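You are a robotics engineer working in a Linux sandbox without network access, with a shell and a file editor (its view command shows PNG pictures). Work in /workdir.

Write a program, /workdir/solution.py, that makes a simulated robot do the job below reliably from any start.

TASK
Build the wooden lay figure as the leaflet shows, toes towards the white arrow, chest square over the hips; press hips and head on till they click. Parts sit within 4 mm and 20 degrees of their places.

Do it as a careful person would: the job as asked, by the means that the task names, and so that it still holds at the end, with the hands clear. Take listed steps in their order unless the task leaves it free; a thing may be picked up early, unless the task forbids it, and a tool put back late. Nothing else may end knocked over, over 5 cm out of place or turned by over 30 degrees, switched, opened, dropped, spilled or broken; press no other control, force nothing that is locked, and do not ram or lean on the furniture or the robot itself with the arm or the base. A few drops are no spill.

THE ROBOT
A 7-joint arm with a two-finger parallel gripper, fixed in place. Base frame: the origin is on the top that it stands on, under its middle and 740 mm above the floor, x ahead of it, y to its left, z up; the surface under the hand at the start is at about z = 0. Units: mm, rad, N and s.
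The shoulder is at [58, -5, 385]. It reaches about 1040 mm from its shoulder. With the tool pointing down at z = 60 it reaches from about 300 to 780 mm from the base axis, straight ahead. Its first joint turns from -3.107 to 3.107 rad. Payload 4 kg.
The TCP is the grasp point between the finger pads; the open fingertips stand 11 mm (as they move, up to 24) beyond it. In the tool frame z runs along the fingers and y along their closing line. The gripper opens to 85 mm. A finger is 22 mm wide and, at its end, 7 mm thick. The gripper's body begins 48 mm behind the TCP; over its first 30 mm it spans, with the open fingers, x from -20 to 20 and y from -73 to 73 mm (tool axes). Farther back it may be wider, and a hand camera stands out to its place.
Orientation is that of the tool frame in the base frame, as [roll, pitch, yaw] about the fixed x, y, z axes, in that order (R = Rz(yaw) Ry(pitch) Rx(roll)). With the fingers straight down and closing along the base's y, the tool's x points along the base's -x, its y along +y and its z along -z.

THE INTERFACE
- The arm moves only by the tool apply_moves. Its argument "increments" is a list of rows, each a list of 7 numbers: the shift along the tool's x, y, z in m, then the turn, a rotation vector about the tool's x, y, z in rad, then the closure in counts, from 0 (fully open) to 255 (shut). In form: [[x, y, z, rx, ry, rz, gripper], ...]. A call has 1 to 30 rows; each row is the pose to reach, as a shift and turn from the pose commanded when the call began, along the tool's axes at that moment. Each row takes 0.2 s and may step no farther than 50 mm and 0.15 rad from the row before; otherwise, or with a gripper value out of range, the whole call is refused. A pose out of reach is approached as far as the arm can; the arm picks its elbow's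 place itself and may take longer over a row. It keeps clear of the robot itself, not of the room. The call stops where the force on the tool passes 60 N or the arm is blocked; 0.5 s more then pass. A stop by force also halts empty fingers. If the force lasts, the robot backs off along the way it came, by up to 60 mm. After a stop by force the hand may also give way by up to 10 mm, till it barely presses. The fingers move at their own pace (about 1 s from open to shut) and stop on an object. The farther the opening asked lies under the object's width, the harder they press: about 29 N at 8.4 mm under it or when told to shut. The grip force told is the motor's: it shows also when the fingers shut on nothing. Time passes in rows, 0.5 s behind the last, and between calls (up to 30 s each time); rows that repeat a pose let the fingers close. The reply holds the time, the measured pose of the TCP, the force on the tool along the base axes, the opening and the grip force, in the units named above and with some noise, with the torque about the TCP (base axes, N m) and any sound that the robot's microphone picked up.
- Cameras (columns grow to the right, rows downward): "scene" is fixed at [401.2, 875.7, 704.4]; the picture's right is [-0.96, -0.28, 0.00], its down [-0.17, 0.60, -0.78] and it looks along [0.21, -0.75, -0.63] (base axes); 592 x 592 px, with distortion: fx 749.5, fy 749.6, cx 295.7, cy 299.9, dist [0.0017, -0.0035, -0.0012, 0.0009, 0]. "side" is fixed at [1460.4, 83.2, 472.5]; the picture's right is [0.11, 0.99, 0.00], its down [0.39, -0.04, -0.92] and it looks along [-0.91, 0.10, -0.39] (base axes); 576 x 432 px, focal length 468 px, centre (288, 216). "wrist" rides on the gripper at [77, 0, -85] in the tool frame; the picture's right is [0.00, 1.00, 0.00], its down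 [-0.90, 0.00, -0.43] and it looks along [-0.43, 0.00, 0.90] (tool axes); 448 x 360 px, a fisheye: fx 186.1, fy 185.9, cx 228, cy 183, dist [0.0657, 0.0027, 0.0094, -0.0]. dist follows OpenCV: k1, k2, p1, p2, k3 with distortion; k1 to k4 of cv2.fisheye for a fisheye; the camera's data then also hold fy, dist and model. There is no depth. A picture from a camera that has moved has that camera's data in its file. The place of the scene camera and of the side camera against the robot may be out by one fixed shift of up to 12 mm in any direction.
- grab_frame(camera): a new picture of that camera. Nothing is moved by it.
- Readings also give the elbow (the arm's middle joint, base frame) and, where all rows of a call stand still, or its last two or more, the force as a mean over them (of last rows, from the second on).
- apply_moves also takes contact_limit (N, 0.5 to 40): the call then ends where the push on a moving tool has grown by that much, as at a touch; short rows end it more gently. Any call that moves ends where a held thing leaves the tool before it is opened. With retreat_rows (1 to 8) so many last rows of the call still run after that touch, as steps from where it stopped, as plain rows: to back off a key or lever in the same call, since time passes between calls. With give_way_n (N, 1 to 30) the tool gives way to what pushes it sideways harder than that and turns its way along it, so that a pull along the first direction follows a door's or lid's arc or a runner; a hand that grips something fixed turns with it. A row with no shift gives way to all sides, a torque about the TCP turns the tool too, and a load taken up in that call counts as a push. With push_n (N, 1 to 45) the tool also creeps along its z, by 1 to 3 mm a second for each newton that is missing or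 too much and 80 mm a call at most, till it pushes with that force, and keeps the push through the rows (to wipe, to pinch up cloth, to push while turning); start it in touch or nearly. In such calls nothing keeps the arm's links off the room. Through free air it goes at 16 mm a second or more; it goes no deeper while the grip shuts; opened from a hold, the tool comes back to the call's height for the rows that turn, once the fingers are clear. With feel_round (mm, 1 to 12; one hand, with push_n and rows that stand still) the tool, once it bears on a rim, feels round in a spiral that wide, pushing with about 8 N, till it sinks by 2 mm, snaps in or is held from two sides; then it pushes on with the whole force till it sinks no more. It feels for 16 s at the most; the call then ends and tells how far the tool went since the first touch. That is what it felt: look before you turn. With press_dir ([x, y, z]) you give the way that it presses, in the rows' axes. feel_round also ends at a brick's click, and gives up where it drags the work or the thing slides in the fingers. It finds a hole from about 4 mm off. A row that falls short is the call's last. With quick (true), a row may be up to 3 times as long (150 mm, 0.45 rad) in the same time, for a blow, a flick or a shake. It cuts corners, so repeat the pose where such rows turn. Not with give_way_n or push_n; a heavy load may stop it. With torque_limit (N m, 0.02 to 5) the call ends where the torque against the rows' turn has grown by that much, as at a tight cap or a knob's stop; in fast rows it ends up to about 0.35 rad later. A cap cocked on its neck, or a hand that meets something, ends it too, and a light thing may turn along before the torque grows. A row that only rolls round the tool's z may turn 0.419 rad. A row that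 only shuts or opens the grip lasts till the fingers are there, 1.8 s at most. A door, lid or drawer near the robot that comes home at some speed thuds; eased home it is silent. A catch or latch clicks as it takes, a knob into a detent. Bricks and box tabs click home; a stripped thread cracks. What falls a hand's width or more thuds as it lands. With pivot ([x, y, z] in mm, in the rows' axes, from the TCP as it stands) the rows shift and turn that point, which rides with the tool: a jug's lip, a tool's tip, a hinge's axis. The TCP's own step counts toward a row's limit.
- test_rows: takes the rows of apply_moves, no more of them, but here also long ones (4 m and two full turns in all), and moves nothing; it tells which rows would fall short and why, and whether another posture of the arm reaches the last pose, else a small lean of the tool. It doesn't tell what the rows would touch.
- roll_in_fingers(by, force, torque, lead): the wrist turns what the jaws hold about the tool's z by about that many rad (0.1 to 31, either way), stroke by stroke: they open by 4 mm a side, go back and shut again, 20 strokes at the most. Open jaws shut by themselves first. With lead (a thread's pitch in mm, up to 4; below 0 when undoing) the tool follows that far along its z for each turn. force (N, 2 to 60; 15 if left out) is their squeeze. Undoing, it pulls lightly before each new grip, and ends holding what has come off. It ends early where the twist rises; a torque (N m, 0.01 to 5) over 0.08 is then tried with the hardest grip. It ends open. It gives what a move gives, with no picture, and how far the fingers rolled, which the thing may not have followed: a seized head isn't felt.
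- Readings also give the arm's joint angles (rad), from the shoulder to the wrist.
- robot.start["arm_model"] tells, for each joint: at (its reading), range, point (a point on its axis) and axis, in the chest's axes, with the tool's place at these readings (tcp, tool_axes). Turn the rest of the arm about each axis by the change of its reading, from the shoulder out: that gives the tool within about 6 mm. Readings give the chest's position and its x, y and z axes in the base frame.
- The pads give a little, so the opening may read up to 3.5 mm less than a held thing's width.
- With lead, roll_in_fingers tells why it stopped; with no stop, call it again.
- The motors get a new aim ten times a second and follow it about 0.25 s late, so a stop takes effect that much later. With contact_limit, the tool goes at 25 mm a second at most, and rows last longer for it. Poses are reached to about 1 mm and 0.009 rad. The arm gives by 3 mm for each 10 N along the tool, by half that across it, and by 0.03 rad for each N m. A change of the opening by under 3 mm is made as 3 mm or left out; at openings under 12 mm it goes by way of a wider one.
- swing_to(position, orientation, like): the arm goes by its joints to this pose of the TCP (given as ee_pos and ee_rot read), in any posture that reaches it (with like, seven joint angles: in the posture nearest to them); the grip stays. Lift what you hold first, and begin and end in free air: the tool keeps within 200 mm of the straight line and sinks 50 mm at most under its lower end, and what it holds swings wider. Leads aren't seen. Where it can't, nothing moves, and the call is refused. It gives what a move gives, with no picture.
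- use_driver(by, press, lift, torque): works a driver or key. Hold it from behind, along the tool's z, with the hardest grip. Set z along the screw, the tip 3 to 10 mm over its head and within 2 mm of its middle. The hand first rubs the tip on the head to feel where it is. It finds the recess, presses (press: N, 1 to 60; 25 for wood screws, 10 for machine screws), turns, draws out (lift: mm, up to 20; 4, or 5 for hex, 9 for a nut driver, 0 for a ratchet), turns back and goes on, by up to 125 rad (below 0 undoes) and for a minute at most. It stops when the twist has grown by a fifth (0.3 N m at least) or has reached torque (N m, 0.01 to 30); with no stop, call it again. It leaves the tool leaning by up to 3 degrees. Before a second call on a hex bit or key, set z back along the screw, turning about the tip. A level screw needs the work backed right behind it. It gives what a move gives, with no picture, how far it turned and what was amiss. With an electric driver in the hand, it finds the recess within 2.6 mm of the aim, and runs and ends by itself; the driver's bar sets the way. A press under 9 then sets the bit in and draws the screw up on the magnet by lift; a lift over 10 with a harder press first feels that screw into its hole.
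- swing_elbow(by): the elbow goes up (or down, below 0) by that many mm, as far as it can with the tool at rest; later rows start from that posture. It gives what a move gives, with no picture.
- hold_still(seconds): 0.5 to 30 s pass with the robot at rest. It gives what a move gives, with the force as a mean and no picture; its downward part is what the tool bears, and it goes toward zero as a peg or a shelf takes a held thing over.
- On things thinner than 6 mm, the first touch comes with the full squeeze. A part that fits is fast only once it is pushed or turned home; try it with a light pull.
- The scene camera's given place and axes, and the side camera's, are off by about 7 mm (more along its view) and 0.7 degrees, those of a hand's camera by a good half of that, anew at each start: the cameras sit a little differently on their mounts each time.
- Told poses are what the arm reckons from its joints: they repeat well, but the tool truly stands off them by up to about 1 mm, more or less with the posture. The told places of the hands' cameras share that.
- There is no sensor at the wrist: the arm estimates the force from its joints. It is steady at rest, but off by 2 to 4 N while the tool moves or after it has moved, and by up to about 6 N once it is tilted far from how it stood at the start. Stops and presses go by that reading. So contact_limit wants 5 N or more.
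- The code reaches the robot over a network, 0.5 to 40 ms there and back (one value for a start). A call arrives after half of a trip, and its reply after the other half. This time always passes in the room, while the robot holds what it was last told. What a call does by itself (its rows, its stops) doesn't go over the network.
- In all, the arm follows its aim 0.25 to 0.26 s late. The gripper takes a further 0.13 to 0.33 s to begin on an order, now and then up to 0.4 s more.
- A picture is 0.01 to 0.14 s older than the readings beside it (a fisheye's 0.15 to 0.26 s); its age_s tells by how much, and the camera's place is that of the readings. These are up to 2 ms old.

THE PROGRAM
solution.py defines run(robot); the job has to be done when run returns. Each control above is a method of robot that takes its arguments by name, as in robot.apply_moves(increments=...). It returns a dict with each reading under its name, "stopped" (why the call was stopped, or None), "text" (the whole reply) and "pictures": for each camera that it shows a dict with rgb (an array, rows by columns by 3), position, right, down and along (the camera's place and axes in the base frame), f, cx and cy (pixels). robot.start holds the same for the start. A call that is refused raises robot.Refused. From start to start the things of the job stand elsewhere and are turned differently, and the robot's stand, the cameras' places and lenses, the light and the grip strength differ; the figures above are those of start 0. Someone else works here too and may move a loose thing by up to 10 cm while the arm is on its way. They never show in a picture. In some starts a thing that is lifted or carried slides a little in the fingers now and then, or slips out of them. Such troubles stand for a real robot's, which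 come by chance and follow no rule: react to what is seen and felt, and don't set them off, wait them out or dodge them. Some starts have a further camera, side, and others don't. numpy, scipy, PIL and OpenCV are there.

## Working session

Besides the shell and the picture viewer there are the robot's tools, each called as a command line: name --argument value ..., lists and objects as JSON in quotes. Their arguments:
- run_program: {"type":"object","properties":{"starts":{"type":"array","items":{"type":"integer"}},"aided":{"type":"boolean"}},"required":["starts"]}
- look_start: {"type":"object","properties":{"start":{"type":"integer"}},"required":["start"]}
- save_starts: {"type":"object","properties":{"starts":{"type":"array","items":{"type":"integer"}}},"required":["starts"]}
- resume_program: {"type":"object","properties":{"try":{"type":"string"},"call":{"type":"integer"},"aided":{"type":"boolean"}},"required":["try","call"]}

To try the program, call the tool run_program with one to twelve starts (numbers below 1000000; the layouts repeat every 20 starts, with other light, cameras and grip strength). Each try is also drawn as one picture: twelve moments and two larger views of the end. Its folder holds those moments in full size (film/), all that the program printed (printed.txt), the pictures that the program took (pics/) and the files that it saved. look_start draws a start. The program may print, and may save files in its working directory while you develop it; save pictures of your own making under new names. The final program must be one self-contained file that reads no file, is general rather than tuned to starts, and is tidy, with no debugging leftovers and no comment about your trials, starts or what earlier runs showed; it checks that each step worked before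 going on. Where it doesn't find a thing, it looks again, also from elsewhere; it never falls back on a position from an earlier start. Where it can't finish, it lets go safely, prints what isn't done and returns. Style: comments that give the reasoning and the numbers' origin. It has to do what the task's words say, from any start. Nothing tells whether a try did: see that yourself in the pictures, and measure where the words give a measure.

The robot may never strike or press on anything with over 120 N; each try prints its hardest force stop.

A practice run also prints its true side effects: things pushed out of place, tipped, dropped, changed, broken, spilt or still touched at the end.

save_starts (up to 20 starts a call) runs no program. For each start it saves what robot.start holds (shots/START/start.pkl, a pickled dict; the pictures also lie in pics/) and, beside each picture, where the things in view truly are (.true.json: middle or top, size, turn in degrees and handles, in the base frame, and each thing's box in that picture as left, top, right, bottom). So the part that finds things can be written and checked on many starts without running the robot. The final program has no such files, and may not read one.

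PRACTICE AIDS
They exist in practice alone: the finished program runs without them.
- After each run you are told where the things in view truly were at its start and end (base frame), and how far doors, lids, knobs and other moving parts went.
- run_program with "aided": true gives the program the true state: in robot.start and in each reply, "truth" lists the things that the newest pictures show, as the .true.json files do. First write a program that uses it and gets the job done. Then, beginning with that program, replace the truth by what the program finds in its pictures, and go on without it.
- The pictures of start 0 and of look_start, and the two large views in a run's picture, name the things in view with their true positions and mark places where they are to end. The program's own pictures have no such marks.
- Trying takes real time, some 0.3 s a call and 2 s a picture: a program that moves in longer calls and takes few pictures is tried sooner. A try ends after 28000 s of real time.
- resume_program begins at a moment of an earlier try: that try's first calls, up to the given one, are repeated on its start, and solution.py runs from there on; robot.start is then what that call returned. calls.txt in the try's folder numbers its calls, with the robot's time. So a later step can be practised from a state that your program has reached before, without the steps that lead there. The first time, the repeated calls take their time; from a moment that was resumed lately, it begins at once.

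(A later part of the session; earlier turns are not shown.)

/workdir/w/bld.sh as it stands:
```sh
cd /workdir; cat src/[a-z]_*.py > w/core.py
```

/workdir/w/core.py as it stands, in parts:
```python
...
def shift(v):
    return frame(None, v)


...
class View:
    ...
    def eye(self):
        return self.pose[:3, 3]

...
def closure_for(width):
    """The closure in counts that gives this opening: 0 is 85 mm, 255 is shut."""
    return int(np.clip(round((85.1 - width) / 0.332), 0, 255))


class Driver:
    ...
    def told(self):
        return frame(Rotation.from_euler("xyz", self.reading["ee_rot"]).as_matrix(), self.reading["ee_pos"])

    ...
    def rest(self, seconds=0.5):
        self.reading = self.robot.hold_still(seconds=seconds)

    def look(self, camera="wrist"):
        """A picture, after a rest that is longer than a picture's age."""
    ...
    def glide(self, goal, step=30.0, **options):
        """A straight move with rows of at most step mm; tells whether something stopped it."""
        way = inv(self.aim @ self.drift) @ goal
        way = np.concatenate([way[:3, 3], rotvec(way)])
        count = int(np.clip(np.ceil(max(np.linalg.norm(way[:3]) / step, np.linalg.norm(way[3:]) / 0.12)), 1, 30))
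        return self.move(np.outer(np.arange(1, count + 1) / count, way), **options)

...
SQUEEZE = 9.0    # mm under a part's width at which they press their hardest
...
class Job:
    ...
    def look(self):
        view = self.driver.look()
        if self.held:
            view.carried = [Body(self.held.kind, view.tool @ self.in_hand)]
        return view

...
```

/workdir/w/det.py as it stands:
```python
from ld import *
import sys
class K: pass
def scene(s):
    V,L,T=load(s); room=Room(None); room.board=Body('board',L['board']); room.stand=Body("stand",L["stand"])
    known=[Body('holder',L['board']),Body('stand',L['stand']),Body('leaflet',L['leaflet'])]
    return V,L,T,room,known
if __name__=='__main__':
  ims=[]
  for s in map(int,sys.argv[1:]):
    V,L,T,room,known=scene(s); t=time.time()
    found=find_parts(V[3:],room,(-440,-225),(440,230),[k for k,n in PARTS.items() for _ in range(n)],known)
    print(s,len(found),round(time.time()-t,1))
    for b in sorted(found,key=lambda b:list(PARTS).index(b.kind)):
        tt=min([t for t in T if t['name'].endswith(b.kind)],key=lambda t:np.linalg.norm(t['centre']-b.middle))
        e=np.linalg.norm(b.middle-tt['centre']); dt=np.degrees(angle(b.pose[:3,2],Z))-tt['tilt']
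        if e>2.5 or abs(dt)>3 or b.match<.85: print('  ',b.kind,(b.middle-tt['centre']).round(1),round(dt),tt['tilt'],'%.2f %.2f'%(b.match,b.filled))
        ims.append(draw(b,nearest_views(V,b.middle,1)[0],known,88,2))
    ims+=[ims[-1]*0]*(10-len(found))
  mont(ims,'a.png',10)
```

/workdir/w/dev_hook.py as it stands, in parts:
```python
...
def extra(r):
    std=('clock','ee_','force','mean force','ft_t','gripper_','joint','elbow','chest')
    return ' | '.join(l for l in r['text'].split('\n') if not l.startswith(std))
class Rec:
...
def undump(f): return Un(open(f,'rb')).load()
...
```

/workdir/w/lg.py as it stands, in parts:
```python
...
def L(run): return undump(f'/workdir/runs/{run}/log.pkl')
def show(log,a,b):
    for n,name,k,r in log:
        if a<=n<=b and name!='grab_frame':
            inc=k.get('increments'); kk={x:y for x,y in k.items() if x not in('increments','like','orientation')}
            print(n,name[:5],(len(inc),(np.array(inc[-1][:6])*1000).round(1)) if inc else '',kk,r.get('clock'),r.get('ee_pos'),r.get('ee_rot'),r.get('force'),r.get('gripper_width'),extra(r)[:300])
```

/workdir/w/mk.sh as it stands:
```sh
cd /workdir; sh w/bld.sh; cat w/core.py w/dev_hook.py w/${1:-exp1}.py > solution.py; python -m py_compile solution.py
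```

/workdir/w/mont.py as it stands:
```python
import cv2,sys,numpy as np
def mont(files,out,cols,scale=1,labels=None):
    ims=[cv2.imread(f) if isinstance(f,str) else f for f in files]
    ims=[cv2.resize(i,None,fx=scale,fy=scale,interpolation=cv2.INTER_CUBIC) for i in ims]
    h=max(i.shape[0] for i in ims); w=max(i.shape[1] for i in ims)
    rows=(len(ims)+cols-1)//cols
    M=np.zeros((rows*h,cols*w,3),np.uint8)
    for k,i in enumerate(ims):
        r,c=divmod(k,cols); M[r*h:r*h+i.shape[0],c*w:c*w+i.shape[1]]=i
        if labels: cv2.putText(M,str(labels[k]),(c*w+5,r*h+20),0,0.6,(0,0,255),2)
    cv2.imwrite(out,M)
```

```bash
cd /workdir; cat src/m_job.py
```

```text
# --------------------------------------------------------------------------
# The job
# --------------------------------------------------------------------------

class Job:
    """Keeps a picture of where every part is, and does whatever that picture says is next."""

    def __init__(self, robot):
        self.driver = Driver(robot)
        self.room, self.survey = self.driver.room, Survey(self.driver)
        self.figure, self.loose, self.missing = None, [], []
        self.held = self.in_hand = None
        self.stand_lost, self.reviewed, self.unrest = False, False, 0.0

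    def begin(self):
        views = self.survey.first_look()
        self.figure = Figure(self.survey.stand)
        self.missing = [Body(kind, self.figure.stand.pose) for kind, count in PARTS.items() for _ in range(count)]
        self.find(views, (-440, -225), (440, 230))

    def next_step(self):
        """Do one step; tells whether there was one to do."""
        if self.stand_lost:
            self.find_stand()
        elif self.held:
            self.put_down()
        elif self.missing:
            self.search()
        else:
            for seat in self.figure.seats:
                if seat.part and not seat.sits_well() and seat.mended < 3:
                    return self.mend(seat) or True
                if seat.part and seat.to_press:
                    return self.press(seat) or True
            for seat in self.figure.seats:
                if not seat.part:
                    return self.bring(seat.kind) or True
            return False
        return True

    # ---- Seeing ----

    @property
    def bodies(self):
        return self.loose + self.figure.bodies + [self.survey.holder, self.survey.leaflet]

    def look(self):
        view = self.driver.look()
        if self.held:
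            view.carried = [Body(self.held.kind, view.tool @ self.in_hand)]
        return view

    def stereo(self, offsets):
        """Pictures from these shifts of the tool, as far as there is room for them, and from where it is."""
        driver, views = self.driver, []
        home, points = driver.aim @ driver.drift, self.room.points()
        for offset in offsets:
            for rise in (0, 25, 50):
                goal = shift(Z * rise) @ home @ shift(offset)
                way = [between(a, goal, share) for a in (driver.tool, home) for share in (0.3, 0.65, 1)]
                postures = driver.track(driver.joints, way[:3])
                if (postures is not None and self.room.arm_gap(postures, points) > 8
                        and min(self.room.floor_gap(way, driver.boxes()), self.room.gap(way, driver.boxes(), points)) > 5):
                    driver.glide(goal)
                    views.append(self.look())
                    break
        driver.glide(home)
        return views + [self.look()]

    def lose(self, part):
        note("LOST", part.kind)
        self.room.clouds.pop(part, None)
        self.loose = [other for other in self.loose if other is not part]
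        self.missing.append(part)

    def roll_call(self, views):
        """Check the loose parts that the pictures show from near by; those that have gone are missing."""
        for part in self.loose[:]:
            near = [view for view in views if np.linalg.norm(view.eye - part.middle) < 330]
            probe = Body(part.kind, part.pose)
            match = fit([probe], near, [body for body in self.bodies if body is not part], (3, 2, 2), (1.5, 0.05))[0]
            if probe.seen > 20 and match < 0.75: note("  roll", part.kind, len(near), match, probe.seen)
            if probe.seen > 20 and match < 0.4:
                self.lose(part)

    def follow_figure(self, views):
        self.stand_lost = not self.figure.follow(views, self.bodies)
        self.room.note(*self.figure.bodies)
        if self.stand_lost:
            raise Trouble("the stand is not where it was")

    def find(self, views, low, high, passes=3):
        wanted = [part.kind for part in self.missing]
        for part in find_parts(views, self.room, low, high, wanted, self.bodies, passes):
            note("found", part.kind, part.match, part.middle, part.pose[2, :3])
            self.missing.remove(next(lost for lost in self.missing if lost.kind == part.kind))
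            self.loose.append(part)
            self.room.note(part)

    def search(self):
        """Look for the missing parts: round where one was last seen, then over the board, then over the whole table."""
        spot = self.missing[0].middle * [1, 1, 0]
        local = apply(inv(self.room.board.pose), spot)[:2]
        for take_views, low, high, passes in ((lambda: self.survey.around(spot), local - 150, local + 150, 2),
                                              (self.survey.overview, (-440, -235), (440, 230), 2),
                                              (lambda: self.survey.overview(525, 200, -200), (-640, -260), (640, 400), 3)):
            views = take_views()
            self.roll_call(views)
            self.find(views, low, high, passes)
            if not self.missing:
                return
        raise Trouble(f"the {self.missing[0].kind} is nowhere to be seen")

    def find_stand(self):
        views = self.survey.around(self.figure.stand.pose[:3, 3])
        if not self.figure.follow(views, self.bodies):
            Group(self.figure.bodies).pose = find_stand(views, self.room.board).pose
        self.follow_figure(views)

    # ---- Choosing ----

    def planner(self, part, places):
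        return Planner(self.driver, part, places, self.unrest)

    def cover(self, part):
        """The loose parts that lie on top of this one."""
        own = part.cloud()
        below = cKDTree(own[:, :2])

        def covers(points):
            distance, nearest = below.query(points[:, :2], distance_upper_bound=2.0)
            over = np.isfinite(distance)
            return over.sum() > 5 and points[over, 2].mean() > own[nearest[over], 2].mean() + 3
        return [other for other in self.loose if other is not part and covers(other.cloud())]

    def choose(self, kind):
        """The next move towards filling a seat of this kind."""
        seats = [seat for seat in self.figure.seats if seat.kind == kind]
        vacant = [seat for seat in seats if not seat.part]
        parts = [part for part in self.loose if part.kind == kind]
        # A lying part suits fewer seats than a standing one, so it has the first choice.
        for group in ([part for part in parts if part.pose[2, 2] < 0.7], [part for part in parts if part.pose[2, 2] >= 0.7]):
            planners = [self.planner(part, vacant) for part in group if not self.cover(part)]
            best = cheapest(planner.direct(planner.part.pose) for planner in planners)
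            # A second grasp costs about as much as one tight spot does.
            if not best or best.cost > 1.5:
                best = cheapest(planner.detour(budget=best.cost - 1 if best else np.inf) for planner in planners) or best
            if best:
                return best
        # A lying arm can be hung from one side only; so the arm that hangs there moves to the other shoulder.
        if kind == "arm":
            for seat in seats:
                plan = seat.part and self.planner(seat.part, vacant).direct(seat.part.pose, seat.depth + HOVER)
                if plan:
                    return plan
        # Failing all that, the part, or what covers or crowds it, is moved to a roomier spot.
        for part in sorted(self.loose, key=lambda other: min(np.linalg.norm(other.middle - part.middle) for part in parts)):
            if not self.cover(part):
                spots = self.planner(part, vacant).parking()
                plan = len(spots) and self.planner(part, [Place(spots)]).direct(part.pose)
                if plan:
                    self.unrest += 0.3
                    return plan
        raise Trouble(f"there is no way to take the {kind}")

    # ---- Handling ----

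    def go(self, posture):
        route = self.driver.route(posture)
        if route is None:
            raise Trouble("there is no clear way for the arm")
        self.driver.swing(route)

    def bring(self, kind):
        plan = self.choose(kind)
        note("PLAN", plan.part.kind, type(plan.put.place).__name__, desc(plan))
        self.approach(plan)
        self.take(plan)
        self.deliver(plan.put)

    def approach(self, plan):
        """Come to BACK_OFF behind the grasp, and see from there just where the part is."""
        driver, part = self.driver, plan.part
        driver.grip(plan.pick.opening)
        views, before = [], part.pose
        if part in self.loose:
            # Someone may have moved things, so the hand looks before it goes down among them.
            back = part.pose @ plan.pick.grasp @ shift(-BACK_OFF * Z)
            above = driver.track(plan.pick.posture, [shift(Z * height) @ back for height in (40, 80)])
            route = above is not None and driver.route(above[-1])
            if route:
                driver.swing(route)
                views.append(self.look())
                self.roll_call(views)
        if self.missing:
            raise Trouble("something has been moved")
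        self.go(plan.pick.posture)
        views = self.stereo([[-25, 40, 0], [-25, -40, 0]])
        if part in self.loose:
            best_fit(part, views, [body for body in self.bodies if body is not part])
            note("take", part.kind, len(views), part.match, *gap6(before, part.pose))
            self.room.note(part)
            if part.match < 0.6:
                self.lose(part)
            self.roll_call(views)
        else:
            self.follow_figure(views)
            self.figure.refine(part, views, self.bodies)
        if (self.missing or pose_gap(part.kind, before, part.pose) > 8
                or not self.planner(part, [plan.put.place]).holds_good(plan)):
            tidy(part)
            raise Trouble(f"the {part.kind} does not lie as was thought")

    def take(self, plan):
        """Grasp the part and lift it."""
        driver, part, pick = self.driver, plan.part, plan.pick
        tool = part.pose @ pick.grasp
        back = tool @ shift(-BACK_OFF * Z)
        driver.glide(back)
        stopped = driver.glide(tool, contact_limit=8)
        note(" at", stopped and driver.reading["stopped"], *gap6(tool, driver.tool))
        self.in_hand = inv(driver.tool) @ part.pose
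        arrived = np.linalg.norm(driver.tool[:3, 3] - tool[:3, 3]) < 3
        if arrived:
            driver.grip(pick.width - SQUEEZE)
            driver.rest()
        note(" width", driver.width, pick.width, driver.reading["gripper_force"], *gap6(tool, driver.tool))
        if not arrived or abs(driver.width - pick.width) > 4:
            driver.grip(pick.opening)
            driver.glide(back)
            raise Trouble(f"the fingers did not get hold of the {part.kind}")
        self.held, self.grip_width = part, driver.width
        self.loose = [other for other in self.loose if other is not part]
        del self.room.clouds[part]
        for seat in self.figure.seats:
            if seat.part is part:
                seat.part = None
        if plan.lift:
            driver.glide(shift(Z * plan.lift) @ driver.aim @ driver.drift, step=10)
            self.check_hold(self.look())

    def check_hold(self, view):
        """See how the part sits in the fingers now; gives how far it has slid."""
        driver, part, seen = self.driver, self.held, view.carried[0]
        part.pose = seen.pose
        if driver.width < self.grip_width - 5 and driver.reading["gripper_force"] < 5:
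            self.held, driver.load = None, driver.load[:0]
            self.lose(part)
            raise Trouble(f"the {part.kind} slipped out of the fingers")
        match = fit([seen], [view], (), (3, 2, 2), (1.0, 0.03))[0]
        if match < 0.75:
            seen.pose = part.pose
            match = fit([seen], [view], (), (10, 7, 5, 3, 2, 2), (3.0, 0.1))[0]
        now = nearest_alike(part.kind, inv(view.tool) @ seen.pose, self.in_hand)
        slid = pose_gap(part.kind, self.in_hand, now)
        note(" hold", match, seen.seen, apply(now, mouth(part.kind)) - apply(self.in_hand, mouth(part.kind)),
             np.degrees(rotvec(now @ inv(self.in_hand))), driver.width)
        self.in_hand = now
        seen.pose = part.pose = view.tool @ now
        points = apply(now, part.shape.points[np.argsort(part.shape.points[:, 2])])
        driver.load = np.array([[piece.min(0), piece.max(0)] for piece in np.array_split(points, 6)])
        return slid

    def put_down(self):
        """Find a place for the held part as it now sits in the fingers: its seat if that can be, else the board."""
        kind = next(seat.kind for seat in self.figure.seats if not seat.part)
        vacant = [seat for seat in self.figure.seats if seat.kind == kind == self.held.kind and not seat.part]
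        self.check_hold(self.look())
        grasp = inv(self.in_hand)
        put = vacant and self.planner(self.held, vacant).put(grasp, self.grip_width)
        if not put:
            spots = self.planner(self.held, self.figure.seats[:1]).parking()
            put = self.planner(self.held, [Place(spots, drop=12)]).put(grasp, self.grip_width)
        if not put:
            raise Trouble(f"there is no place for the {self.held.kind}")
        self.deliver(put)

    def deliver(self, put):
        driver, place = self.driver, put.place
        self.go(put.posture)
        if not isinstance(place, Seat):
            view = self.look()
            self.check_hold(view)
            self.roll_call([view])
            part, part.pose = self.held, place.poses[put.index]
            stopped = driver.glide(shift(Z * put.drop) @ part.pose @ inv(self.in_hand), contact_limit=5)
            note(" parked", stopped, *gap6(part.pose @ inv(self.in_hand), driver.tool))
            self.let_go()
            self.loose.append(part)
            self.room.note(part)
            return
        views = self.stereo([[0, 35, 0], [0, -35, 0]])
        self.check_hold(views[-1])
        self.follow_figure(views)
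        if place.carrier != "stand":
            self.figure.refine(self.figure.body(place.carrier), views, self.bodies)
        self.insert(put)

    def insert(self, put):
        driver, seat = self.driver, put.place
        tool = seat.poses[put.index] @ inv(self.in_hand)
        driver.glide(shift(Z * (seat.depth + 3)) @ tool, step=15)
        note(" entry", *gap6(shift(Z * (seat.depth + 3)) @ tool, driver.tool), driver.reading["force"])
        self.look()
        stopped = driver.glide(shift(Z * (seat.depth - 4)) @ tool, step=1.0, contact_limit=5)
        note(" in", stopped and driver.reading["stopped"], driver.tool[:3, 3] - tool[:3, 3], driver.reading["force"], extra(driver.reading))
        if stopped and driver.tool[2, 3] - tool[2, 3] > seat.depth - 2:
            down = driver.tool[:3, :3].T @ -Z
            driver.move(np.zeros((3, 6)), push_n=8, feel_round=3, press_dir=down.tolist())
            note(" feel", driver.tool[:3, 3] - tool[:3, 3], extra(driver.reading))
            tool[:2, 3] = driver.tool[:2, 3]
        self.lower(seat, tool, put.drop)

    def lower(self, seat, tool, drop):
        driver = self.driver
        if driver.tool[2, 3] > tool[2, 3] + drop + 1.5:
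            stopped = driver.glide(shift(Z * (drop + 0.5)) @ tool, step=5, contact_limit=10)
            note(" down", stopped and driver.reading["stopped"], driver.tool[:3, 3] - tool[:3, 3], driver.reading["force"], extra(driver.reading))
        if seat.to_press:
            down = driver.tool[:3, :3].T @ -Z
            for force in (10, 20, 30, 45):
                driver.move(np.zeros((6, 6)), push_n=force, press_dir=down.tolist())
                note(" press", force, driver.tool[:3, 3] - tool[:3, 3], driver.reading["force"], extra(driver.reading))
                if "click" in driver.reading["text"]:
                    seat.to_press = False
                    break
            driver.glide(shift(Z * 1) @ tool)
        part, high = self.held, max(0, driver.tool[2, 3] - tool[2, 3])
        self.let_go()
        part.pose = seat.pose
        self.room.note(part)
        views = self.stereo([[-25, 40, 0], [-25, -40, 0]])
        del self.room.clouds[part]
        self.figure.follow(views, self.bodies + [part])
        seat.part = self.figure.look_for(seat, high, views, self.bodies)
        self.room.note(*self.figure.bodies)
        if not seat.part:
            self.lose(part)
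            raise Trouble(f"the {part.kind} did not stay in its place")

    def let_go(self):
        driver = self.driver
        driver.grip(self.grip_width + LET_GO)
        self.held, driver.load = None, driver.load[:0]
        driver.glide(driver.aim @ driver.drift @ shift(-BACK_OFF * Z), step=10)

    def mend(self, seat):
        """Take a seated part again, turn it right and push it down."""
        seat.mended += 1
        note("MEND", seat.kind, np.array(seat.miss()))
        part = seat.part
        plan = self.planner(part, [Place([nearest_alike(seat.kind, seat.pose, part.pose)])]).direct(part.pose, 0)
        if plan:
            note("PLAN", desc(plan))
            self.approach(plan)
            self.take(plan)
            tool = nearest_alike(seat.kind, seat.pose, part.pose) @ inv(self.in_hand)
            self.driver.glide(shift(Z * (self.driver.tool[2, 3] - tool[2, 3])) @ tool)
            self.lower(seat, tool, 0)

    def press(self, seat):
        note("PRESS", seat.kind)
        seat.to_press = False


def cheapest(plans):
    return min((plan for plan in plans if plan), key=lambda plan: plan.cost, default=None)
```

```bash
cd /workdir; cat w/dev_hook.py w/exp1.py w/lg.py w/pl.py
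```

```text
import pickle, time, traceback, io, os
np.set_printoptions(suppress=True, precision=2, linewidth=200)
NOTES=[]
def note(*a):
    NOTES.append(' '.join(str(np.round(x,2)) if isinstance(x,(float,np.ndarray,np.floating)) else str(x) for x in a))
    with open('notes.txt','a') as f: f.write('%d %s\n'%(Rec.me.n if Rec.me else 0,NOTES[-1]))
def gap6(a,b):
    return b[:3,3]-a[:3,3], np.degrees(rotvec(b@inv(a)))
def extra(r):
    std=('clock','ee_','force','mean force','ft_t','gripper_','joint','elbow','chest')
    return ' | '.join(l for l in r['text'].split('\n') if not l.startswith(std))
class Rec:
    me=None
    def __init__(s,robot,n=0): s.r=robot; s.start=robot.start; s.Refused=robot.Refused; s.n=n; s.log=[]; s.t=0; Rec.me=s
    def __getattr__(s,name):
        f=getattr(s.r,name)
        def g(**k):
            s.n+=1; t=time.time()
            r=f(**k); s.t+=time.time()-t
            s.log.append((s.n,name,k,{a:b for a,b in r.items() if a not in('pictures',)}))
            return r
        return g
class Pk(pickle.Pickler):
    def persistent_id(s,o):
        if isinstance(o,type) and globals().get(o.__name__) is o and o.__module__==View.__module__: return ('c',o.__name__)
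        if isinstance(o,Shape): return ('s',[k for k,v in SHAPES.items() if v is o][0])
        if isinstance(o,Rec): return ('r',0)
class Un(pickle.Unpickler):
    def persistent_load(s,p): return globals()[p[1]] if p[0]=='c' else SHAPES[p[1]] if p[0]=='s' else Rec.me
def _get(s):
    d=dict(s.__dict__); d.update(field=None,maps=None,lab=None); d['rgb']=cv2.imencode('.png',s.rgb)[1]; return d
def _set(s,d):
    s.__dict__.update(d); s.rgb=cv2.imdecode(d['rgb'],1)
    s.lab=cv2.GaussianBlur(cv2.cvtColor(s.rgb.astype(np.float32)/255,cv2.COLOR_RGB2Lab),(0,0),0.6)*np.float32([1,2,2])
View.__getstate__,View.__setstate__=_get,_set
def dump(o,f):
    with open(f,'wb') as h: Pk(h,4).dump(o)
def undump(f): return Un(open(f,'rb')).load()
ALLVIEWS=[]
_look=Driver.look
def look(s,camera='wrist'):
    v=_look(s,camera); v.n=Rec.me.n; ALLVIEWS.append(v); return v
Driver.look=look
def blockers(d,t,w,skip=()):
    o=[(getattr(k,'kind',k),round(float(d.room.gap(t,swept(w),c)),1)) for k,c in d.room.clouds.items() if k not in skip]
    return ' '.join('%s:%s'%x for x in o if x[1]<6)+' floor:%.1f'%d.room.floor_gap(t,swept(w))
def desc(p):
    if not p: return 'NONE'
    g=p.put.place.poses[p.put.index]
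    return 'c%.1f(%.1f %.1f) L%d,%d d%d o%.0f-%.0f'%(p.cost,p.pick.cost,p.put.cost,np.degrees(angle((p.part.pose@p.pick.grasp)[:3,2],-Z)),np.degrees(angle((g@p.pick.grasp)[:3,2],-Z)),p.put.drop,p.pick.opening,p.pick.width)
RESUME=None
def run(robot):
    t=time.time()
    if RESUME:
        robot=Rec(robot,RESUME[1]); job=undump('/workdir/runs/%s/ck%d.pkl'%RESUME); job.driver.reading=robot.start
    else:
        robot=Rec(robot); job=Job(robot)
    try:
        if not RESUME: job.begin()
        fails=0
        for i in range(40):
            job.survey.views=[]; dump(job,'ck%d.pkl'%robot.n)
            try:
                if not job.next_step(): break
            except Trouble as e:
                note('TROUBLE',e); fails+=1; job.unrest+=.1
                if fails>5: break
    except Exception: traceback.print_exc()
    finally:
        dump(dict(job=job,log=robot.log,views=ALLVIEWS),'log.pkl'); print(round(time.time()-t),round(robot.t))
import sys
exec(open('/workdir/w/core.py').read()); exec(open('/workdir/w/dev_hook.py').read())
from mont import mont
def draw(b,w,others=(),size=130,s=3,at=None):
    bs=b if isinstance(b,list) else [b]
    c=w.project(bs[0].middle if at is None else at); o=np.round(c)-size//2
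    im=cv2.warpAffine(w.rgb[...,::-1].copy(),np.float32([[s,0,-o[0]*s],[0,s,-o[1]*s]]),(int(size*s),int(size*s)),flags=cv2.INTER_CUBIC)
    for b in bs:
      for u in (w.project(b.outline(w,others)[0])-o)*s: cv2.circle(im,tuple(np.round(u*8).astype(int)),5,(255,0,0),-1,cv2.LINE_AA,3)
    return im
def L(run): return undump(f'/workdir/runs/{run}/log.pkl')
def show(log,a,b):
    for n,name,k,r in log:
        if a<=n<=b and name!='grab_frame':
            inc=k.get('increments'); kk={x:y for x,y in k.items() if x not in('increments','like','orientation')}
            print(n,name[:5],(len(inc),(np.array(inc[-1][:6])*1000).round(1)) if inc else '',kk,r.get('clock'),r.get('ee_pos'),r.get('ee_rot'),r.get('force'),r.get('gripper_width'),extra(r)[:300])
from det import *
import os
class R:
    def __init__(s,st): s.start=st
def world(s):
    V,L,T,room,known=scene(s)
    d=Driver(R(start(s%20))); d.room.board=room.board; d.room.stand=known[1]
    P,C=pickle.load(open(f'parts{s}.pkl','rb')); parts=[Body(*p) for p in P]
    d.room.note(*known,Body('pins',L['board']),*parts); d.room.clouds['cloth']=C
    return d,parts,known[1]
def desc(p):
    if not p: return 'NONE'
    g=p.put.place.poses[p.put.index]
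    return 'c%.1f(%.1f %.1f) L%d,%d d%d o%.0f-%.0f'%(p.cost,p.pick.cost,p.put.cost,np.degrees(angle((p.part.pose@p.pick.grasp)[:3,2],-Z)),np.degrees(angle((g@p.pick.grasp)[:3,2],-Z)),p.put.drop,p.pick.opening,p.pick.width)
if __name__=='__main__':
  for s in map(int,sys.argv[1:]):
    d,parts,stand=world(s); S=stand.pose
    print('\nstart',s)
    for k,locs,depth,drop in [('shin',[shift([x,0,25]) for x in(-LEG_X,LEG_X)],125,4),('thigh',[shift([x,0,87]) for x in(-LEG_X,LEG_X)],63,4),('hips',[shift(Z*143)],7,0),('ball',[shift(Z*171)],74,8),('chest',[shift(Z*187)],58,4),
        ('arm',[shift([21,0,237]),shift([-21,0,237])@turn(Z*np.pi)],22,12),('head',[shift(Z*237)],8,0)]:
        places=[Place([S@l@a for a in alike(k)],depth,drop) for l in locs]
        for b in [b for b in parts if b.kind==k]:
            if k in ROUND:
                if k=='ball' and b.pose[2,2]<0: b.pose=b.pose@TWINS['ball'][1]
                if abs(b.pose[2,2])<.99: b.pose=axes(Z,b.pose[:3,2],b.pose[:3,3])
            t=time.time(); pl=Planner(d,b,places); p=pl.direct(b.pose); t=time.time()-t
            if not p or p.cost>1.2:
                print('  ',k,'%.1fs'%t,desc(p),end='')
                t=time.time(); q=pl.detour(budget=p.cost-.7 if p else np.inf); t=time.time()-t
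                print('  detour %.1fs'%t,desc(q),q and q.put.place.poses[0][2,:3].round(1),end='')
                if q:
                    b.pose=q.put.place.poses[0]; p=pl.direct(b.pose); print('  then',desc(p),end='')
                print()
            if p: places.remove(p.put.place); b.pose=p.put.place.poses[p.put.index]
            else: b.pose=places.pop().poses[0]
            d.room.note(b)
```

```bash
cd /workdir; cat runs/011_start30/notes.txt | sed -n '1,200p' | cut -c1-260 | awk '$1>=400'; ls runs/011_start30 | head -40
```

```text
406  hold 0.95 61.0 [0.06 0.56 0.22] [-0.35  0.17 -0.15] 22.0
406  follow 3 0.97 482.0 [ 0.71 -0.57  1.52] [0.01 0.02 0.01]
407  entry [ 0.63 -0.28 -0.76] [0.01 0.07 0.04] [0.8, 1.1, -3.4]
410  in False [-0.27  0.36 58.61] [0.2, 1.1, -0.5] 
411  down False [-0.07  0.56  0.51] [-0.9, 1.6, 0.0] 
422  follow 3 0.98 652.0 [ 0.17  0.01 -0.44] [-0.04 -0.03 -0.34]
422  seated thigh 3 0.98 112.0 [-0.39  0.93  0.02] [ 0.01 -0.09 -0.  ]
422 PLAN hips Seat c1.1(0.8 0.3) L45,52 d0 o64-52
438 take hips 3 0.97 [0.07 0.49 0.62] [ 0.01  3.97 -0.78]
440  at False [ 0.88 -0.27 -0.49] [-0.1   0.05 -0.15]
442  width 51.6 52.2 38.9 [ 1.08 -0.17 -0.29] [-0.1   0.05 -0.15]
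445  hold 0.99 85.0 [-0.04 -0.27 -0.48] [ 0.39  0.03 -0.31] 51.6
458  hold 0.91 81.0 [-0.72 -0.35  0.33] [ 0.23 -0.27  0.14] 51.6
458  follow 3 0.96 1039.0 [0.89 2.74 0.07] [0.22 0.02 0.24]
459  entry [-0.29  0.13 -0.86] [-0.11  0.07 -0.21] [-0.2, -2.0, -0.6]
462  in stopped in row 6: the force on the tool changed by as much as was asked; the commanded pose now lies on the row's line, as far along as the tool got [ 0.31 -0.32  7.47] [0.7, -1.7, 1.4] stopped in row 6: the force on the tool changed by as much as was 
463  feel [-0.39  3.58  0.27] the tool went since the first touch: [-0.8, 3.6, -7.1] | heard: snap | stopped in row 3: it sank and bears again, or is held from two sides; the commanded pose is now the measured one
464  press 10 [-0.    0.1   0.18] [0.2, -5.3, 8.3] 
465  press 20 [0.1  0.2  0.08] [-3.2, -7.6, 18.5] 
466  press 30 [ 0.7   0.1  -2.91] [-5.4, -8.6, 28.1] 
467  press 45 [  0.9    0.7  -35.12] [0.5, -4.8, -5.2] stopped in row 6: the held thing left the tool; the commanded pose is now the measured one
479  follow 3 0.19 972.0 [-0.39 -0.04  0.66] [-0.18 -0.01  0.1 ]
479  follow 3 0.91 1035.0 [-1.32  7.69  0.22] [-0.07 -0.   -0.41]
479   ways [0.36]
479  seated hips 3 0.36 194.0 [ 0.49 -1.36  0.02] [-0.05 -0.04  1.55]
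479 LOST hips
479 TROUBLE the hips did not stay in its place
531 found hips 0.88 [286.76 284.33  11.06] [-0.04 -0.99 -0.15]
531 PLAN hips Place c3.3(1.4 0.4) L9,11 d0 o40-28
546 take hips 3 0.94 [ 0.12  0.57 -0.6 ] [-0.82  3.    0.68]
546   roll arm 2 0.62 65.0
548  at False [ 0.03  0.23 -0.37] [-0.15 -0.07 -0.1 ]
550  width 28.0 28.0 36.0 [ 0.03  0.23 -0.17] [-0.15 -0.07 -0.1 ]
553  hold 1.0 32.0 [ 0.37  0.09 -0.05] [-0.26 -0.09  0.68] 28.0
556  hold 1.0 33.0 [ 0.28 -0.05 -0.24] [-0.07 -0.34  0.47] 28.0
557  parked True [-0.07 -0.23  1.05] [-0.1   0.38 -0.12]
559 PLAN hips Seat c1.2(1.0 0.2) L53,45 d0 o64-52
576 take hips 3 0.89 [ 0.43 -0.03 -0.63] [1.9  1.39 0.04]
578  at False [-0.62  0.39 -0.51] [-0.02  0.22  0.23]
580  width 51.6 52.2 38.9 [-0.72  0.39 -0.41] [-0.02  0.22  0.23]
583  hold 0.99 76.0 [ 0.52 -0.46 -0.51] [ 0.41  0.22 -0.53] 51.6
597  hold 0.94 77.0 [-1.21  0.79  0.97] [-0.4  -0.75  0.45] 51.6
597  follow 3 0.94 1095.0 [ 0.06 -0.59 -0.3 ] [ 0.01 -0.02  0.01]
598  entry [-0.22 -0.23 -0.33] [-0.17 -0.08  0.1 ] [1.3, -2.6, -1.0]
601  in stopped in row 6: the force on the tool changed by as much as was asked; the commanded pose now lies on the row's line, as far along as the tool got [0.23 0.09 8.25] [1.6, -1.3, 0.8] stopped in row 6: the force on the tool changed by as much as was ask
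602  feel [-1.87  2.24  0.87] the tool went since the first touch: [-2.0, 2.2, -7.3] | heard: snap | stopped in row 3: it sank and bears again, or is held from two sides; the commanded pose is now the measured one
603  press 10 [-0.    0.    0.87] [-0.3, -4.1, 10.1] 
604  press 20 [0.1  0.2  0.78] [-2.9, -6.2, 18.8] 
605  press 30 [ 0.79  0.49 -2.41] [-3.6, -5.5, 26.8] 
606  press 45 [ -0.2    0.5  -33.12] [-2.2, -1.1, -6.6] stopped in row 6: the held thing left the tool; the commanded pose is now the measured one
618  follow 3 0.17 831.0 [0.76 0.83 1.44] [-0.13  0.01  0.01]
618  follow 3 0.49 759.0 [16.1  -1.81 -0.19] [ -0.13   0.02 -10.02]
618   ways [0.23 0.25 0.19]
618  seated hips 3 0.25 172.0 [-0.11  0.29  3.57] [ 0.03 -0.01  0.27]
618 LOST hips
618 TROUBLE the hips did not stay in its place
calls.txt
ck115.pkl
ck127.pkl
ck149.pkl
ck151.pkl
ck199.pkl
ck214.pkl
ck263.pkl
ck314.pkl
ck369.pkl
ck422.pkl
ck479.pkl
ck531.pkl
ck559.pkl
ck61.pkl
ck90.pkl
film
film.png
log.pkl
notes.txt
pics
printed.txt
solution.py
```

View /workdir/start0/pics/000_scene.png

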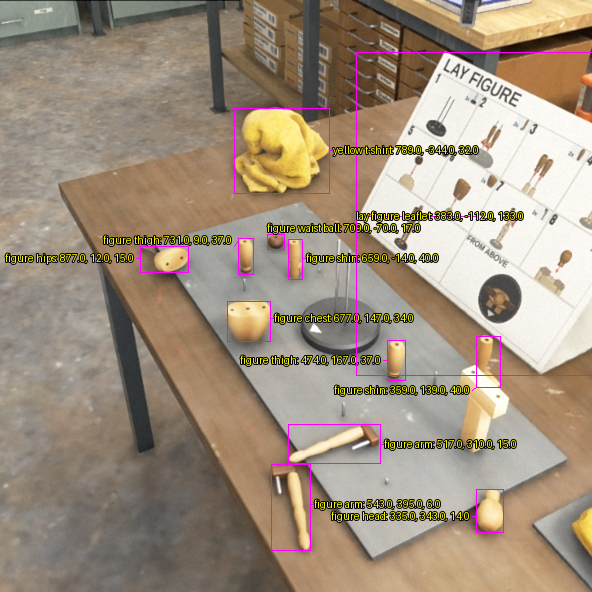

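```bash
cd /workdir/w; cat > t1.py <<'E'
from lg import *
D=L('011_start30'); log=D['log']
for n,name,k,r in log:
    if n in (422,458,461,597,600) and 'truth' in r:
        print(n,name)
        for t in r['truth']:
            if any(w in t['name'] for w in('hips','thigh','stand','shin')): print('  ',{a:b for a,b in t.items() if a not in('box',)})
show(log,459,468)
print([r['text'] for n,name,k,r in log if n==463][0])
E
python t1.py; cat ../runs/011_start30/printed.txt | tail -20 | cut -c1-400
```

```text
422 grab_frame
   {'name': 'figure shin', 'centre': [476.0, 356.0, 56.0], 'size': [18.0, 39.0, 62.0], 'yaw': 86.0, 'tilt': 0, 'foot_top_z': [25.0, 87.0]}
   {'name': 'figure thigh', 'centre': [466.0, 356.0, 115.0], 'size': [22.0, 22.0, 56.0], 'yaw': 117.0, 'tilt': 0, 'foot_top_z': [87.0, 143.0]}
   {'name': 'figure shin', 'centre': [476.0, 382.0, 56.0], 'size': [18.0, 39.0, 62.0], 'yaw': 90.0, 'tilt': 0, 'foot_top_z': [25.0, 87.0]}
   {'name': 'figure thigh', 'centre': [466.0, 382.0, 115.0], 'size': [22.0, 22.0, 56.0], 'yaw': -172.0, 'tilt': 0, 'foot_top_z': [87.0, 143.0]}
   {'name': 'figure hips', 'centre': [386.0, 200.0, 19.0], 'size': [52.0, 31.0, 102.0], 'yaw': 144.0, 'tilt': 99, 'foot_top_z': [-6.0, 43.0]}
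   {'name': 'figure stand', 'centre': [466.0, 369.0, 80.0], 'size': [110.0, 110.0, 141.0], 'yaw': 89.0, 'tilt': 0, 'foot_top_z': [9.0, 150.0]}
458 grab_frame
   {'name': 'figure shin', 'centre': [476.0, 356.0, 56.0], 'size': [18.0, 39.0, 62.0], 'yaw': 86.0, 'tilt': 0, 'foot_top_z': [25.0, 87.0]}
   {'name': 'figure thigh', 'centre': [466.0, 356.0, 115.0], 'size': [22.0, 22.0, 56.0], 'yaw': 117.0, 'tilt': 0, 'foot_top_z': [87.0, 143.0]}
   {'name': 'figure shin', 'centre': [476.0, 382.0, 56.0], 'size': [18.0, 39.0, 62.0], 'yaw': 90.0, 'tilt': 0, 'foot_top_z': [25.0, 87.0]}
   {'name': 'figure thigh', 'centre': [466.0, 382.0, 115.0], 'size': [22.0, 22.0, 56.0], 'yaw': -172.0, 'tilt': 0, 'foot_top_z': [87.0, 143.0]}
   {'name': 'figure hips', 'centre': [465.0, 367.0, 241.0], 'size': [52.0, 31.0, 102.0], 'yaw': 87.0, 'tilt': 2, 'foot_top_z': [189.0, 293.0]}
   {'name': 'figure stand', 'centre': [466.0, 369.0, 80.0], 'size': [110.0, 110.0, 141.0], 'yaw': 89.0, 'tilt': 0, 'foot_top_z': [9.0, 150.0]}
461 grab_frame
   {'name': 'figure shin', 'centre': [476.0, 356.0, 56.0], 'size': [18.0, 39.0, 62.0], 'yaw': 86.0, 'tilt': 0, 'foot_top_z': [25.0, 87.0]}
   {'name': 'figure thigh', 'centre': [466.0, 356.0, 115.0], 'size': [22.0, 22.0, 56.0], 'yaw': 117.0, 'tilt': 0, 'foot_top_z': [87.0, 143.0]}
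   {'name': 'figure shin', 'centre': [476.0, 382.0, 56.0], 'size': [18.0, 39.0, 62.0], 'yaw': 90.0, 'tilt': 0, 'foot_top_z': [25.0, 87.0]}
   {'name': 'figure thigh', 'centre': [466.0, 382.0, 115.0], 'size': [22.0, 22.0, 56.0], 'yaw': -172.0, 'tilt': 0, 'foot_top_z': [87.0, 143.0]}
   {'name': 'figure hips', 'centre': [467.0, 369.0, 204.0], 'size': [52.0, 31.0, 102.0], 'yaw': 87.0, 'tilt': 1, 'foot_top_z': [152.0, 255.0]}
   {'name': 'figure stand', 'centre': [466.0, 369.0, 80.0], 'size': [110.0, 110.0, 141.0], 'yaw': 89.0, 'tilt': 0, 'foot_top_z': [9.0, 150.0]}
597 grab_frame
   {'name': 'figure shin', 'centre': [475.0, 363.0, 56.0], 'size': [18.0, 39.0, 62.0], 'yaw': 87.0, 'tilt': 0, 'foot_top_z': [25.0, 87.0]}
   {'name': 'figure thigh', 'centre': [464.0, 364.0, 115.0], 'size': [22.0, 22.0, 56.0], 'yaw': 114.0, 'tilt': 0, 'foot_top_z': [87.0, 143.0]}
   {'name': 'figure shin', 'centre': [475.0, 390.0, 56.0], 'size': [18.0, 39.0, 62.0], 'yaw': 94.0, 'tilt': 0, 'foot_top_z': [25.0, 87.0]}
   {'name': 'figure thigh', 'centre': [465.0, 390.0, 115.0], 'size': [22.0, 22.0, 56.0], 'yaw': -157.0, 'tilt': 0, 'foot_top_z': [87.0, 143.0]}
   {'name': 'figure hips', 'centre': [468.0, 377.0, 241.0], 'size': [52.0, 31.0, 102.0], 'yaw': 94.0, 'tilt': 2, 'foot_top_z': [189.0, 293.0]}
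   {'name': 'figure stand', 'centre': [464.0, 377.0, 80.0], 'size': [110.0, 110.0, 141.0], 'yaw': 89.0, 'tilt': 0, 'foot_top_z': [9.0, 150.0]}
600 grab_frame
   {'name': 'figure shin', 'centre': [475.0, 363.0, 56.0], 'size': [18.0, 39.0, 62.0], 'yaw': 87.0, 'tilt': 0, 'foot_top_z': [25.0, 87.0]}
   {'name': 'figure thigh', 'centre': [464.0, 364.0, 115.0], 'size': [22.0, 22.0, 56.0], 'yaw': 114.0, 'tilt': 0, 'foot_top_z': [87.0, 143.0]}
   {'name': 'figure shin', 'centre': [475.0, 390.0, 56.0], 'size': [18.0, 39.0, 62.0], 'yaw': 94.0, 'tilt': 0, 'foot_top_z': [25.0, 87.0]}
   {'name': 'figure thigh', 'centre': [465.0, 390.0, 115.0], 'size': [22.0, 22.0, 56.0], 'yaw': -157.0, 'tilt': 0, 'foot_top_z': [87.0, 143.0]}
   {'name': 'figure hips', 'centre': [468.0, 376.0, 203.0], 'size': [52.0, 31.0, 102.0], 'yaw': 94.0, 'tilt': 3, 'foot_top_z': [151.0, 255.0]}
   {'name': 'figure stand', 'centre': [464.0, 377.0, 80.0], 'size': [110.0, 110.0, 141.0], 'yaw': 89.0, 'tilt': 0, 'foot_top_z': [9.0, 150.0]}
459 apply (3, array([ 28.7,   2.4,  23.4, -17.4,   4.2,   1.7])) {} 633.4 [460.0, 370.0, 168.2] [3.122, 0.908, 3.117] [-0.2, -2.0, -0.6] 51.6 
460 hold_  {'seconds': 0.5} 634.4 [460.1, 369.8, 168.5] [3.12, 0.908, 3.117] [-0.1, -2.1, -0.6] 51.6 
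462 apply (8, array([ 5.7,  0.1,  4.2, -1.1, -1.5,  0.1])) {'contact_limit': 5} 636.3 [460.4, 369.8, 166.5] [3.12, 0.908, 3.117] [0.7, -1.7, 1.4] 51.6 stopped in row 6: the force on the tool changed by as much as was asked; the commanded pose now lies on the row's line, as far along as the tool got
463 apply (3, array([0., 0., 0., 0., 0., 0.])) {'push_n': 8, 'feel_round': 3, 'press_dir': [0.7879320952842485, -0.010106132530273258, 0.6156792016190369]} 643.3 [459.7, 373.7, 159.3] [3.117, 0.909, 3.112] [2.6, -3.7, -0.4] 51.6 the tool went since the first touch: [-0.8, 3.6, -7.1] | heard: snap | stopped in row 3: it sank and bears again, or is held from two sides; the commanded pose is now the measured one
464 apply (6, array([0., 0., 0., 0., 0., 0.])) {'push_n': 10, 'press_dir': [0.7885516262531401, -0.011932727342707354, 0.6148527813645253]} 645.0 [459.7, 373.8, 159.2] [3.117, 0.915, 3.108] [0.2, -5.3, 8.3] 51.6 
465 apply (6, array([0., 0., 0., 0., 0., 0.])) {'push_n': 20, 'press_dir': [0.7885516262531401, -0.011932727342707354, 0.6148527813645253]} 646.7 [459.8, 373.9, 159.1] [3.114, 0.924, 3.105] [-3.2, -7.6, 18.5] 51.6 
466 apply (6, array([0., 0., 0., 0., 0., 0.])) {'push_n': 30, 'press_dir': [0.7885516262531401, -0.011932727342707354, 0.6148527813645253]} 648.5 [460.4, 373.8, 156.1] [3.109, 0.932, 3.101] [-5.4, -8.6, 28.1] 51.6 
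467 apply (6, array([0., 0., 0., 0., 0., 0.])) {'push_n': 45, 'press_dir': [0.7885516262531401, -0.011932727342707354, 0.6148527813645253]} 650.3 [460.6, 374.4, 123.9] [3.112, 0.923, 3.11] [0.5, -4.8, -5.2] 46.0 stopped in row 6: the held thing left the tool; the commanded pose is now the measured one
468 apply (2, array([-28.3,  -0.2, -22.5,  -0.7,  12.4,  -4.5])) {} 652.0 [460.8, 374.1, 159.5] [3.112, 0.915, 3.11] [1.2, -2.0, -7.1] 46.4 
clock: 643.3
ee_pos: [459.7, 373.7, 159.3]
ee_rot: [3.117, 0.909, 3.112]
force: [2.6, -3.7, -0.4]
mean force: [-0.77, -3.36, 7.09]
ft_torque: [0.49, 0.08, 0.29]
gripper_width: 51.6
gripper_force: 39.6
joint angles: [1.166, 0.88, -0.012, 2.002, 1.759, 0.843, 0.309]
elbow: [193.1, 295.9, 652.9]
joints allow a turn about the tool's z of: [3.491, -2.793]
the tool went since the first touch: [-0.8, 3.6, -7.1]
chest position: [0.1, -0.0, 384.8]
chest axes: [[1.0, 0.0, 0.0], [0.0, 1.0, 0.0], [0.0, 0.0, 1.0]]
heard: snap
stopped in row 3: it sank and bears again, or is held from two sides; the commanded pose is now the measured one
897 830
```

```bash
cd /workdir; cat > w/exp2.py <<'E'
def run(robot):
    robot=Rec(robot,461); job=undump('/workdir/runs/011_start30/ck422.pkl'); d=job.driver; d.reading=robot.start
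    d.closure=closure_for(52.2-SQUEEZE); d.aim=d.told; d.drift=np.eye(4)
    home=d.told
    try:
        for dy in (0,-1,1,-2,2):
            for dx in (0,-1,1,-2,2):
                p=shift([dx,dy,0.5])@home
                d.glide(p); d.rest(); f0=np.array(d.reading['force']); a=d.told
                st=d.glide(shift(Z*-8)@p,step=1.0,contact_limit=5)
                print(dx,dy,(a[:3,3]-home[:3,3]).round(1),(d.told[:3,3]-home[:3,3]).round(1),(np.array(d.reading['force'])-f0).round(1),st,[l for l in d.reading['text'].split('\n') if 'heard' in l])
                if 'heard' in d.reading['text']: raise Trouble
                d.glide(shift(Z*(p[2,3]-d.told[2,3]))@d.told)
    except Trouble: pass
    d.look(); 
E
sh w/mk.sh exp2
```

```text
(no output)
```

resume_program --try "011_start30" --call 461 --aided true

```text
start 30: the program ran to its end; ended at 749 s after 102 calls; force stops 0; side effects: figure hips is still touched; picture: runs/012_start30/film.png
truly, at the start (base frame, mm): figure shin middle [661.0, 198.0, 9.0], turned -178.0 degrees; figure thigh middle [532.0, 176.0, 37.0], turned -12.0 degrees; figure shin middle [493.0, 507.0, 40.0], turned 121.0 degrees; figure thigh middle [632.0, 515.0, 28.0], turned -31.0 degrees; figure waist ball middle [582.0, 66.0, 17.0], turned -133.0 degrees; figure chest middle [566.0, 315.0, 34.0], turned -111.0 degrees; figure arm middle [381.0, 578.0, 15.0], turned 102.0 degrees; figure arm middle [465.0, 716.0, 6.0], turned -85.0 degrees; figure hips middle [386.0, 200.0, 19.0], turned 144.0 degrees; figure head middle [501.0, 665.0, 21.0], turned -161.0 degrees; figure stand middle [465.0, 370.0, 80.0], turned 90.0 degrees; lay figure board middle [485.0, 370.0, 55.0], turned 90.0 degrees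; lay figure leaflet middle [168.0, 370.0, 133.0], turned 78.0 degrees
truly, at the end (base frame, mm): figure shin middle [475.0, 354.0, 56.0], turned 85.0 degrees; figure thigh middle [466.0, 355.0, 115.0], turned 116.0 degrees; figure shin middle [476.0, 381.0, 56.0], turned 89.0 degrees; figure thigh middle [466.0, 381.0, 115.0], turned -173.0 degrees; figure waist ball middle [589.0, 64.0, 17.0], turned -134.0 degrees; figure chest middle [566.0, 315.0, 34.0], turned -111.0 degrees; figure arm middle [381.0, 578.0, 15.0], turned 102.0 degrees; figure arm middle [465.0, 716.0, 6.0], turned -85.0 degrees; figure hips middle [469.0, 371.0, 204.0], turned 87.0 degrees; figure head middle [501.0, 665.0, 21.0], turned -161.0 degrees; figure stand middle [466.0, 368.0, 80.0], turned 88.0 degrees; lay figure board middle [485.0, 370.0, 55.0], turned 90.0 degrees; lay figure leaflet middle [168.0, 370.0, 133.0], turned 78.0 degrees
0 0 [ 0.  -0.1  1.2] [ 0.2  0.1 -1.9] [ 2.2 -0.6  0.2] True []
-1 0 [-0.5 -0.8  0.1] [-1.4  0.  -3.1] [-0.4 -0.6  0.4] True []
1 0 [ 1.5 -0.2  0.7] [ 1.9 -0.1 -1.9] [-1.5  2.1 -0.4] True []
-2 0 [-2.5 -0.4  0.2] [-1.7  0.  -7.5] [2.7 2.7 1.6] False []
2 0 [ 1.1 -0.5  0. ] [ 1.2 -0.2 -2. ] [2.3 1.3 1. ] True []
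0 -1 [ 0.5 -1.   0.2] [ 0.3 -1.  -1.8] [-0.7 -1.1  2. ] True []
-1 -1 [-1.1 -1.6  0. ] [-1.7 -0.6 -7.7] [0.2 2.2 1.1] False []
1 -1 [ 1.3 -1.4  0. ] [ 1.2 -1.3 -1.6] [ 0.4 -0.2  1.6] True []
-2 -1 [-1.6 -1.1 -0.1] [-1.7 -0.8 -7.6] [ 2.3 -2.3  2. ] False []
2 -1 [ 1.9 -1.7  0. ] [ 1.5 -1.  -2. ] [-0.5  1.   1.8] True []
0 1 [0.8 0.3 0.4] [ 0.8  0.5 -2. ] [ 0.9 -0.3 -0.8] True []
-1 1 [-1.3  1.4  0.9] [-1.2  1.5 -2. ] [-0.6 -0.5  1. ] True []
1 1 [1.  0.5 0.7] [ 1.1  0.9 -1.8] [ 1.  -0.7 -0.6] True []
-2 1 [-2.1  0.5 -0.3] [-2.2  0.1 -7.6] [-0.8 -3.3  2.2] False []
2 1 [1.2 0.4 0.2] [ 1.4  0.6 -2.1] [-0.9 -0.7 -0.8] True []
0 -2 [ 0.3 -1.9  0.2] [ 0.2 -1.8 -2. ] [1.4 0.1 0.9] True []
-1 -2 [-1.2 -2.8  0.2] [-1.3 -2.4 -2.1] [ 1.4 -0.2  1.1] True []
1 -2 [ 1.1 -2.1  0. ] [ 0.9 -1.6 -2. ] [-0.7 -0.2  0.2] True []
-2 -2 [-1.7 -3.   0.4] [-1.8 -2.6 -1.9] [0.8 0.9 1. ] True []
2 -2 [ 2.  -2.3 -0.3] [ 2.  -1.9 -2.1] [-0.4 -1.9  3.4] True []
0 2 [0.3 1.8 0.5] [ 0.3  1.7 -1.9] [0.4 0.1 0.7] True []
-1 2 [-1.2  1.6  0.7] [-1.2  2.1 -2. ] [-0.4 -0.1 -0.1] True []
1 2 [0.8 1.8 0.1] [ 0.7  1.9 -1.9] [0.  0.  2.3] True []
-2 2 [-1.7  1.4 -0.1] [-1.5  1.3 -2. ] [-1.  -0.6  0. ] True []
2 2 [ 1.8  2.1 -0.1] [ 1.7  2.1 -2.1] [-1.2 -2.2  0.3] True []
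```

```bash
cd /workdir; cat > w/exp2.py <<'E'
def run(robot):
    robot=Rec(robot,461); job=undump('/workdir/runs/011_start30/ck422.pkl'); d=job.driver; d.reading=robot.start
    d.closure=closure_for(52.2-SQUEEZE); d.aim=d.told; d.drift=np.eye(4)
    home=d.told
    def say(*a): print(*a,(d.told[:3,3]-home[:3,3]).round(1),np.array(d.reading['force']),extra(d.reading))
    p=shift([-1.8,-0.6,0.5])@home
    d.glide(p); d.rest(); say('start')
    d.glide(shift(Z*-8)@p,step=1.0,contact_limit=5); say('in')
    for k in range(14):
        d.glide(shift(Z*(-8.5-.5*k))@p); say(k,'move'); h='heard' in d.reading['text']
        d.rest(); say('   rest')
        if h or 'heard' in d.reading['text']: print({k:v for k,v in d.reading.items() if k not in('pictures','text','truth')}); break
    d.look()
    for k in range(12):
        d.glide(shift(Z*(-9+.7*k))@p); say(k,'pull')
    d.look()
E
sh w/mk.sh exp2
```

```text
(no output)
```

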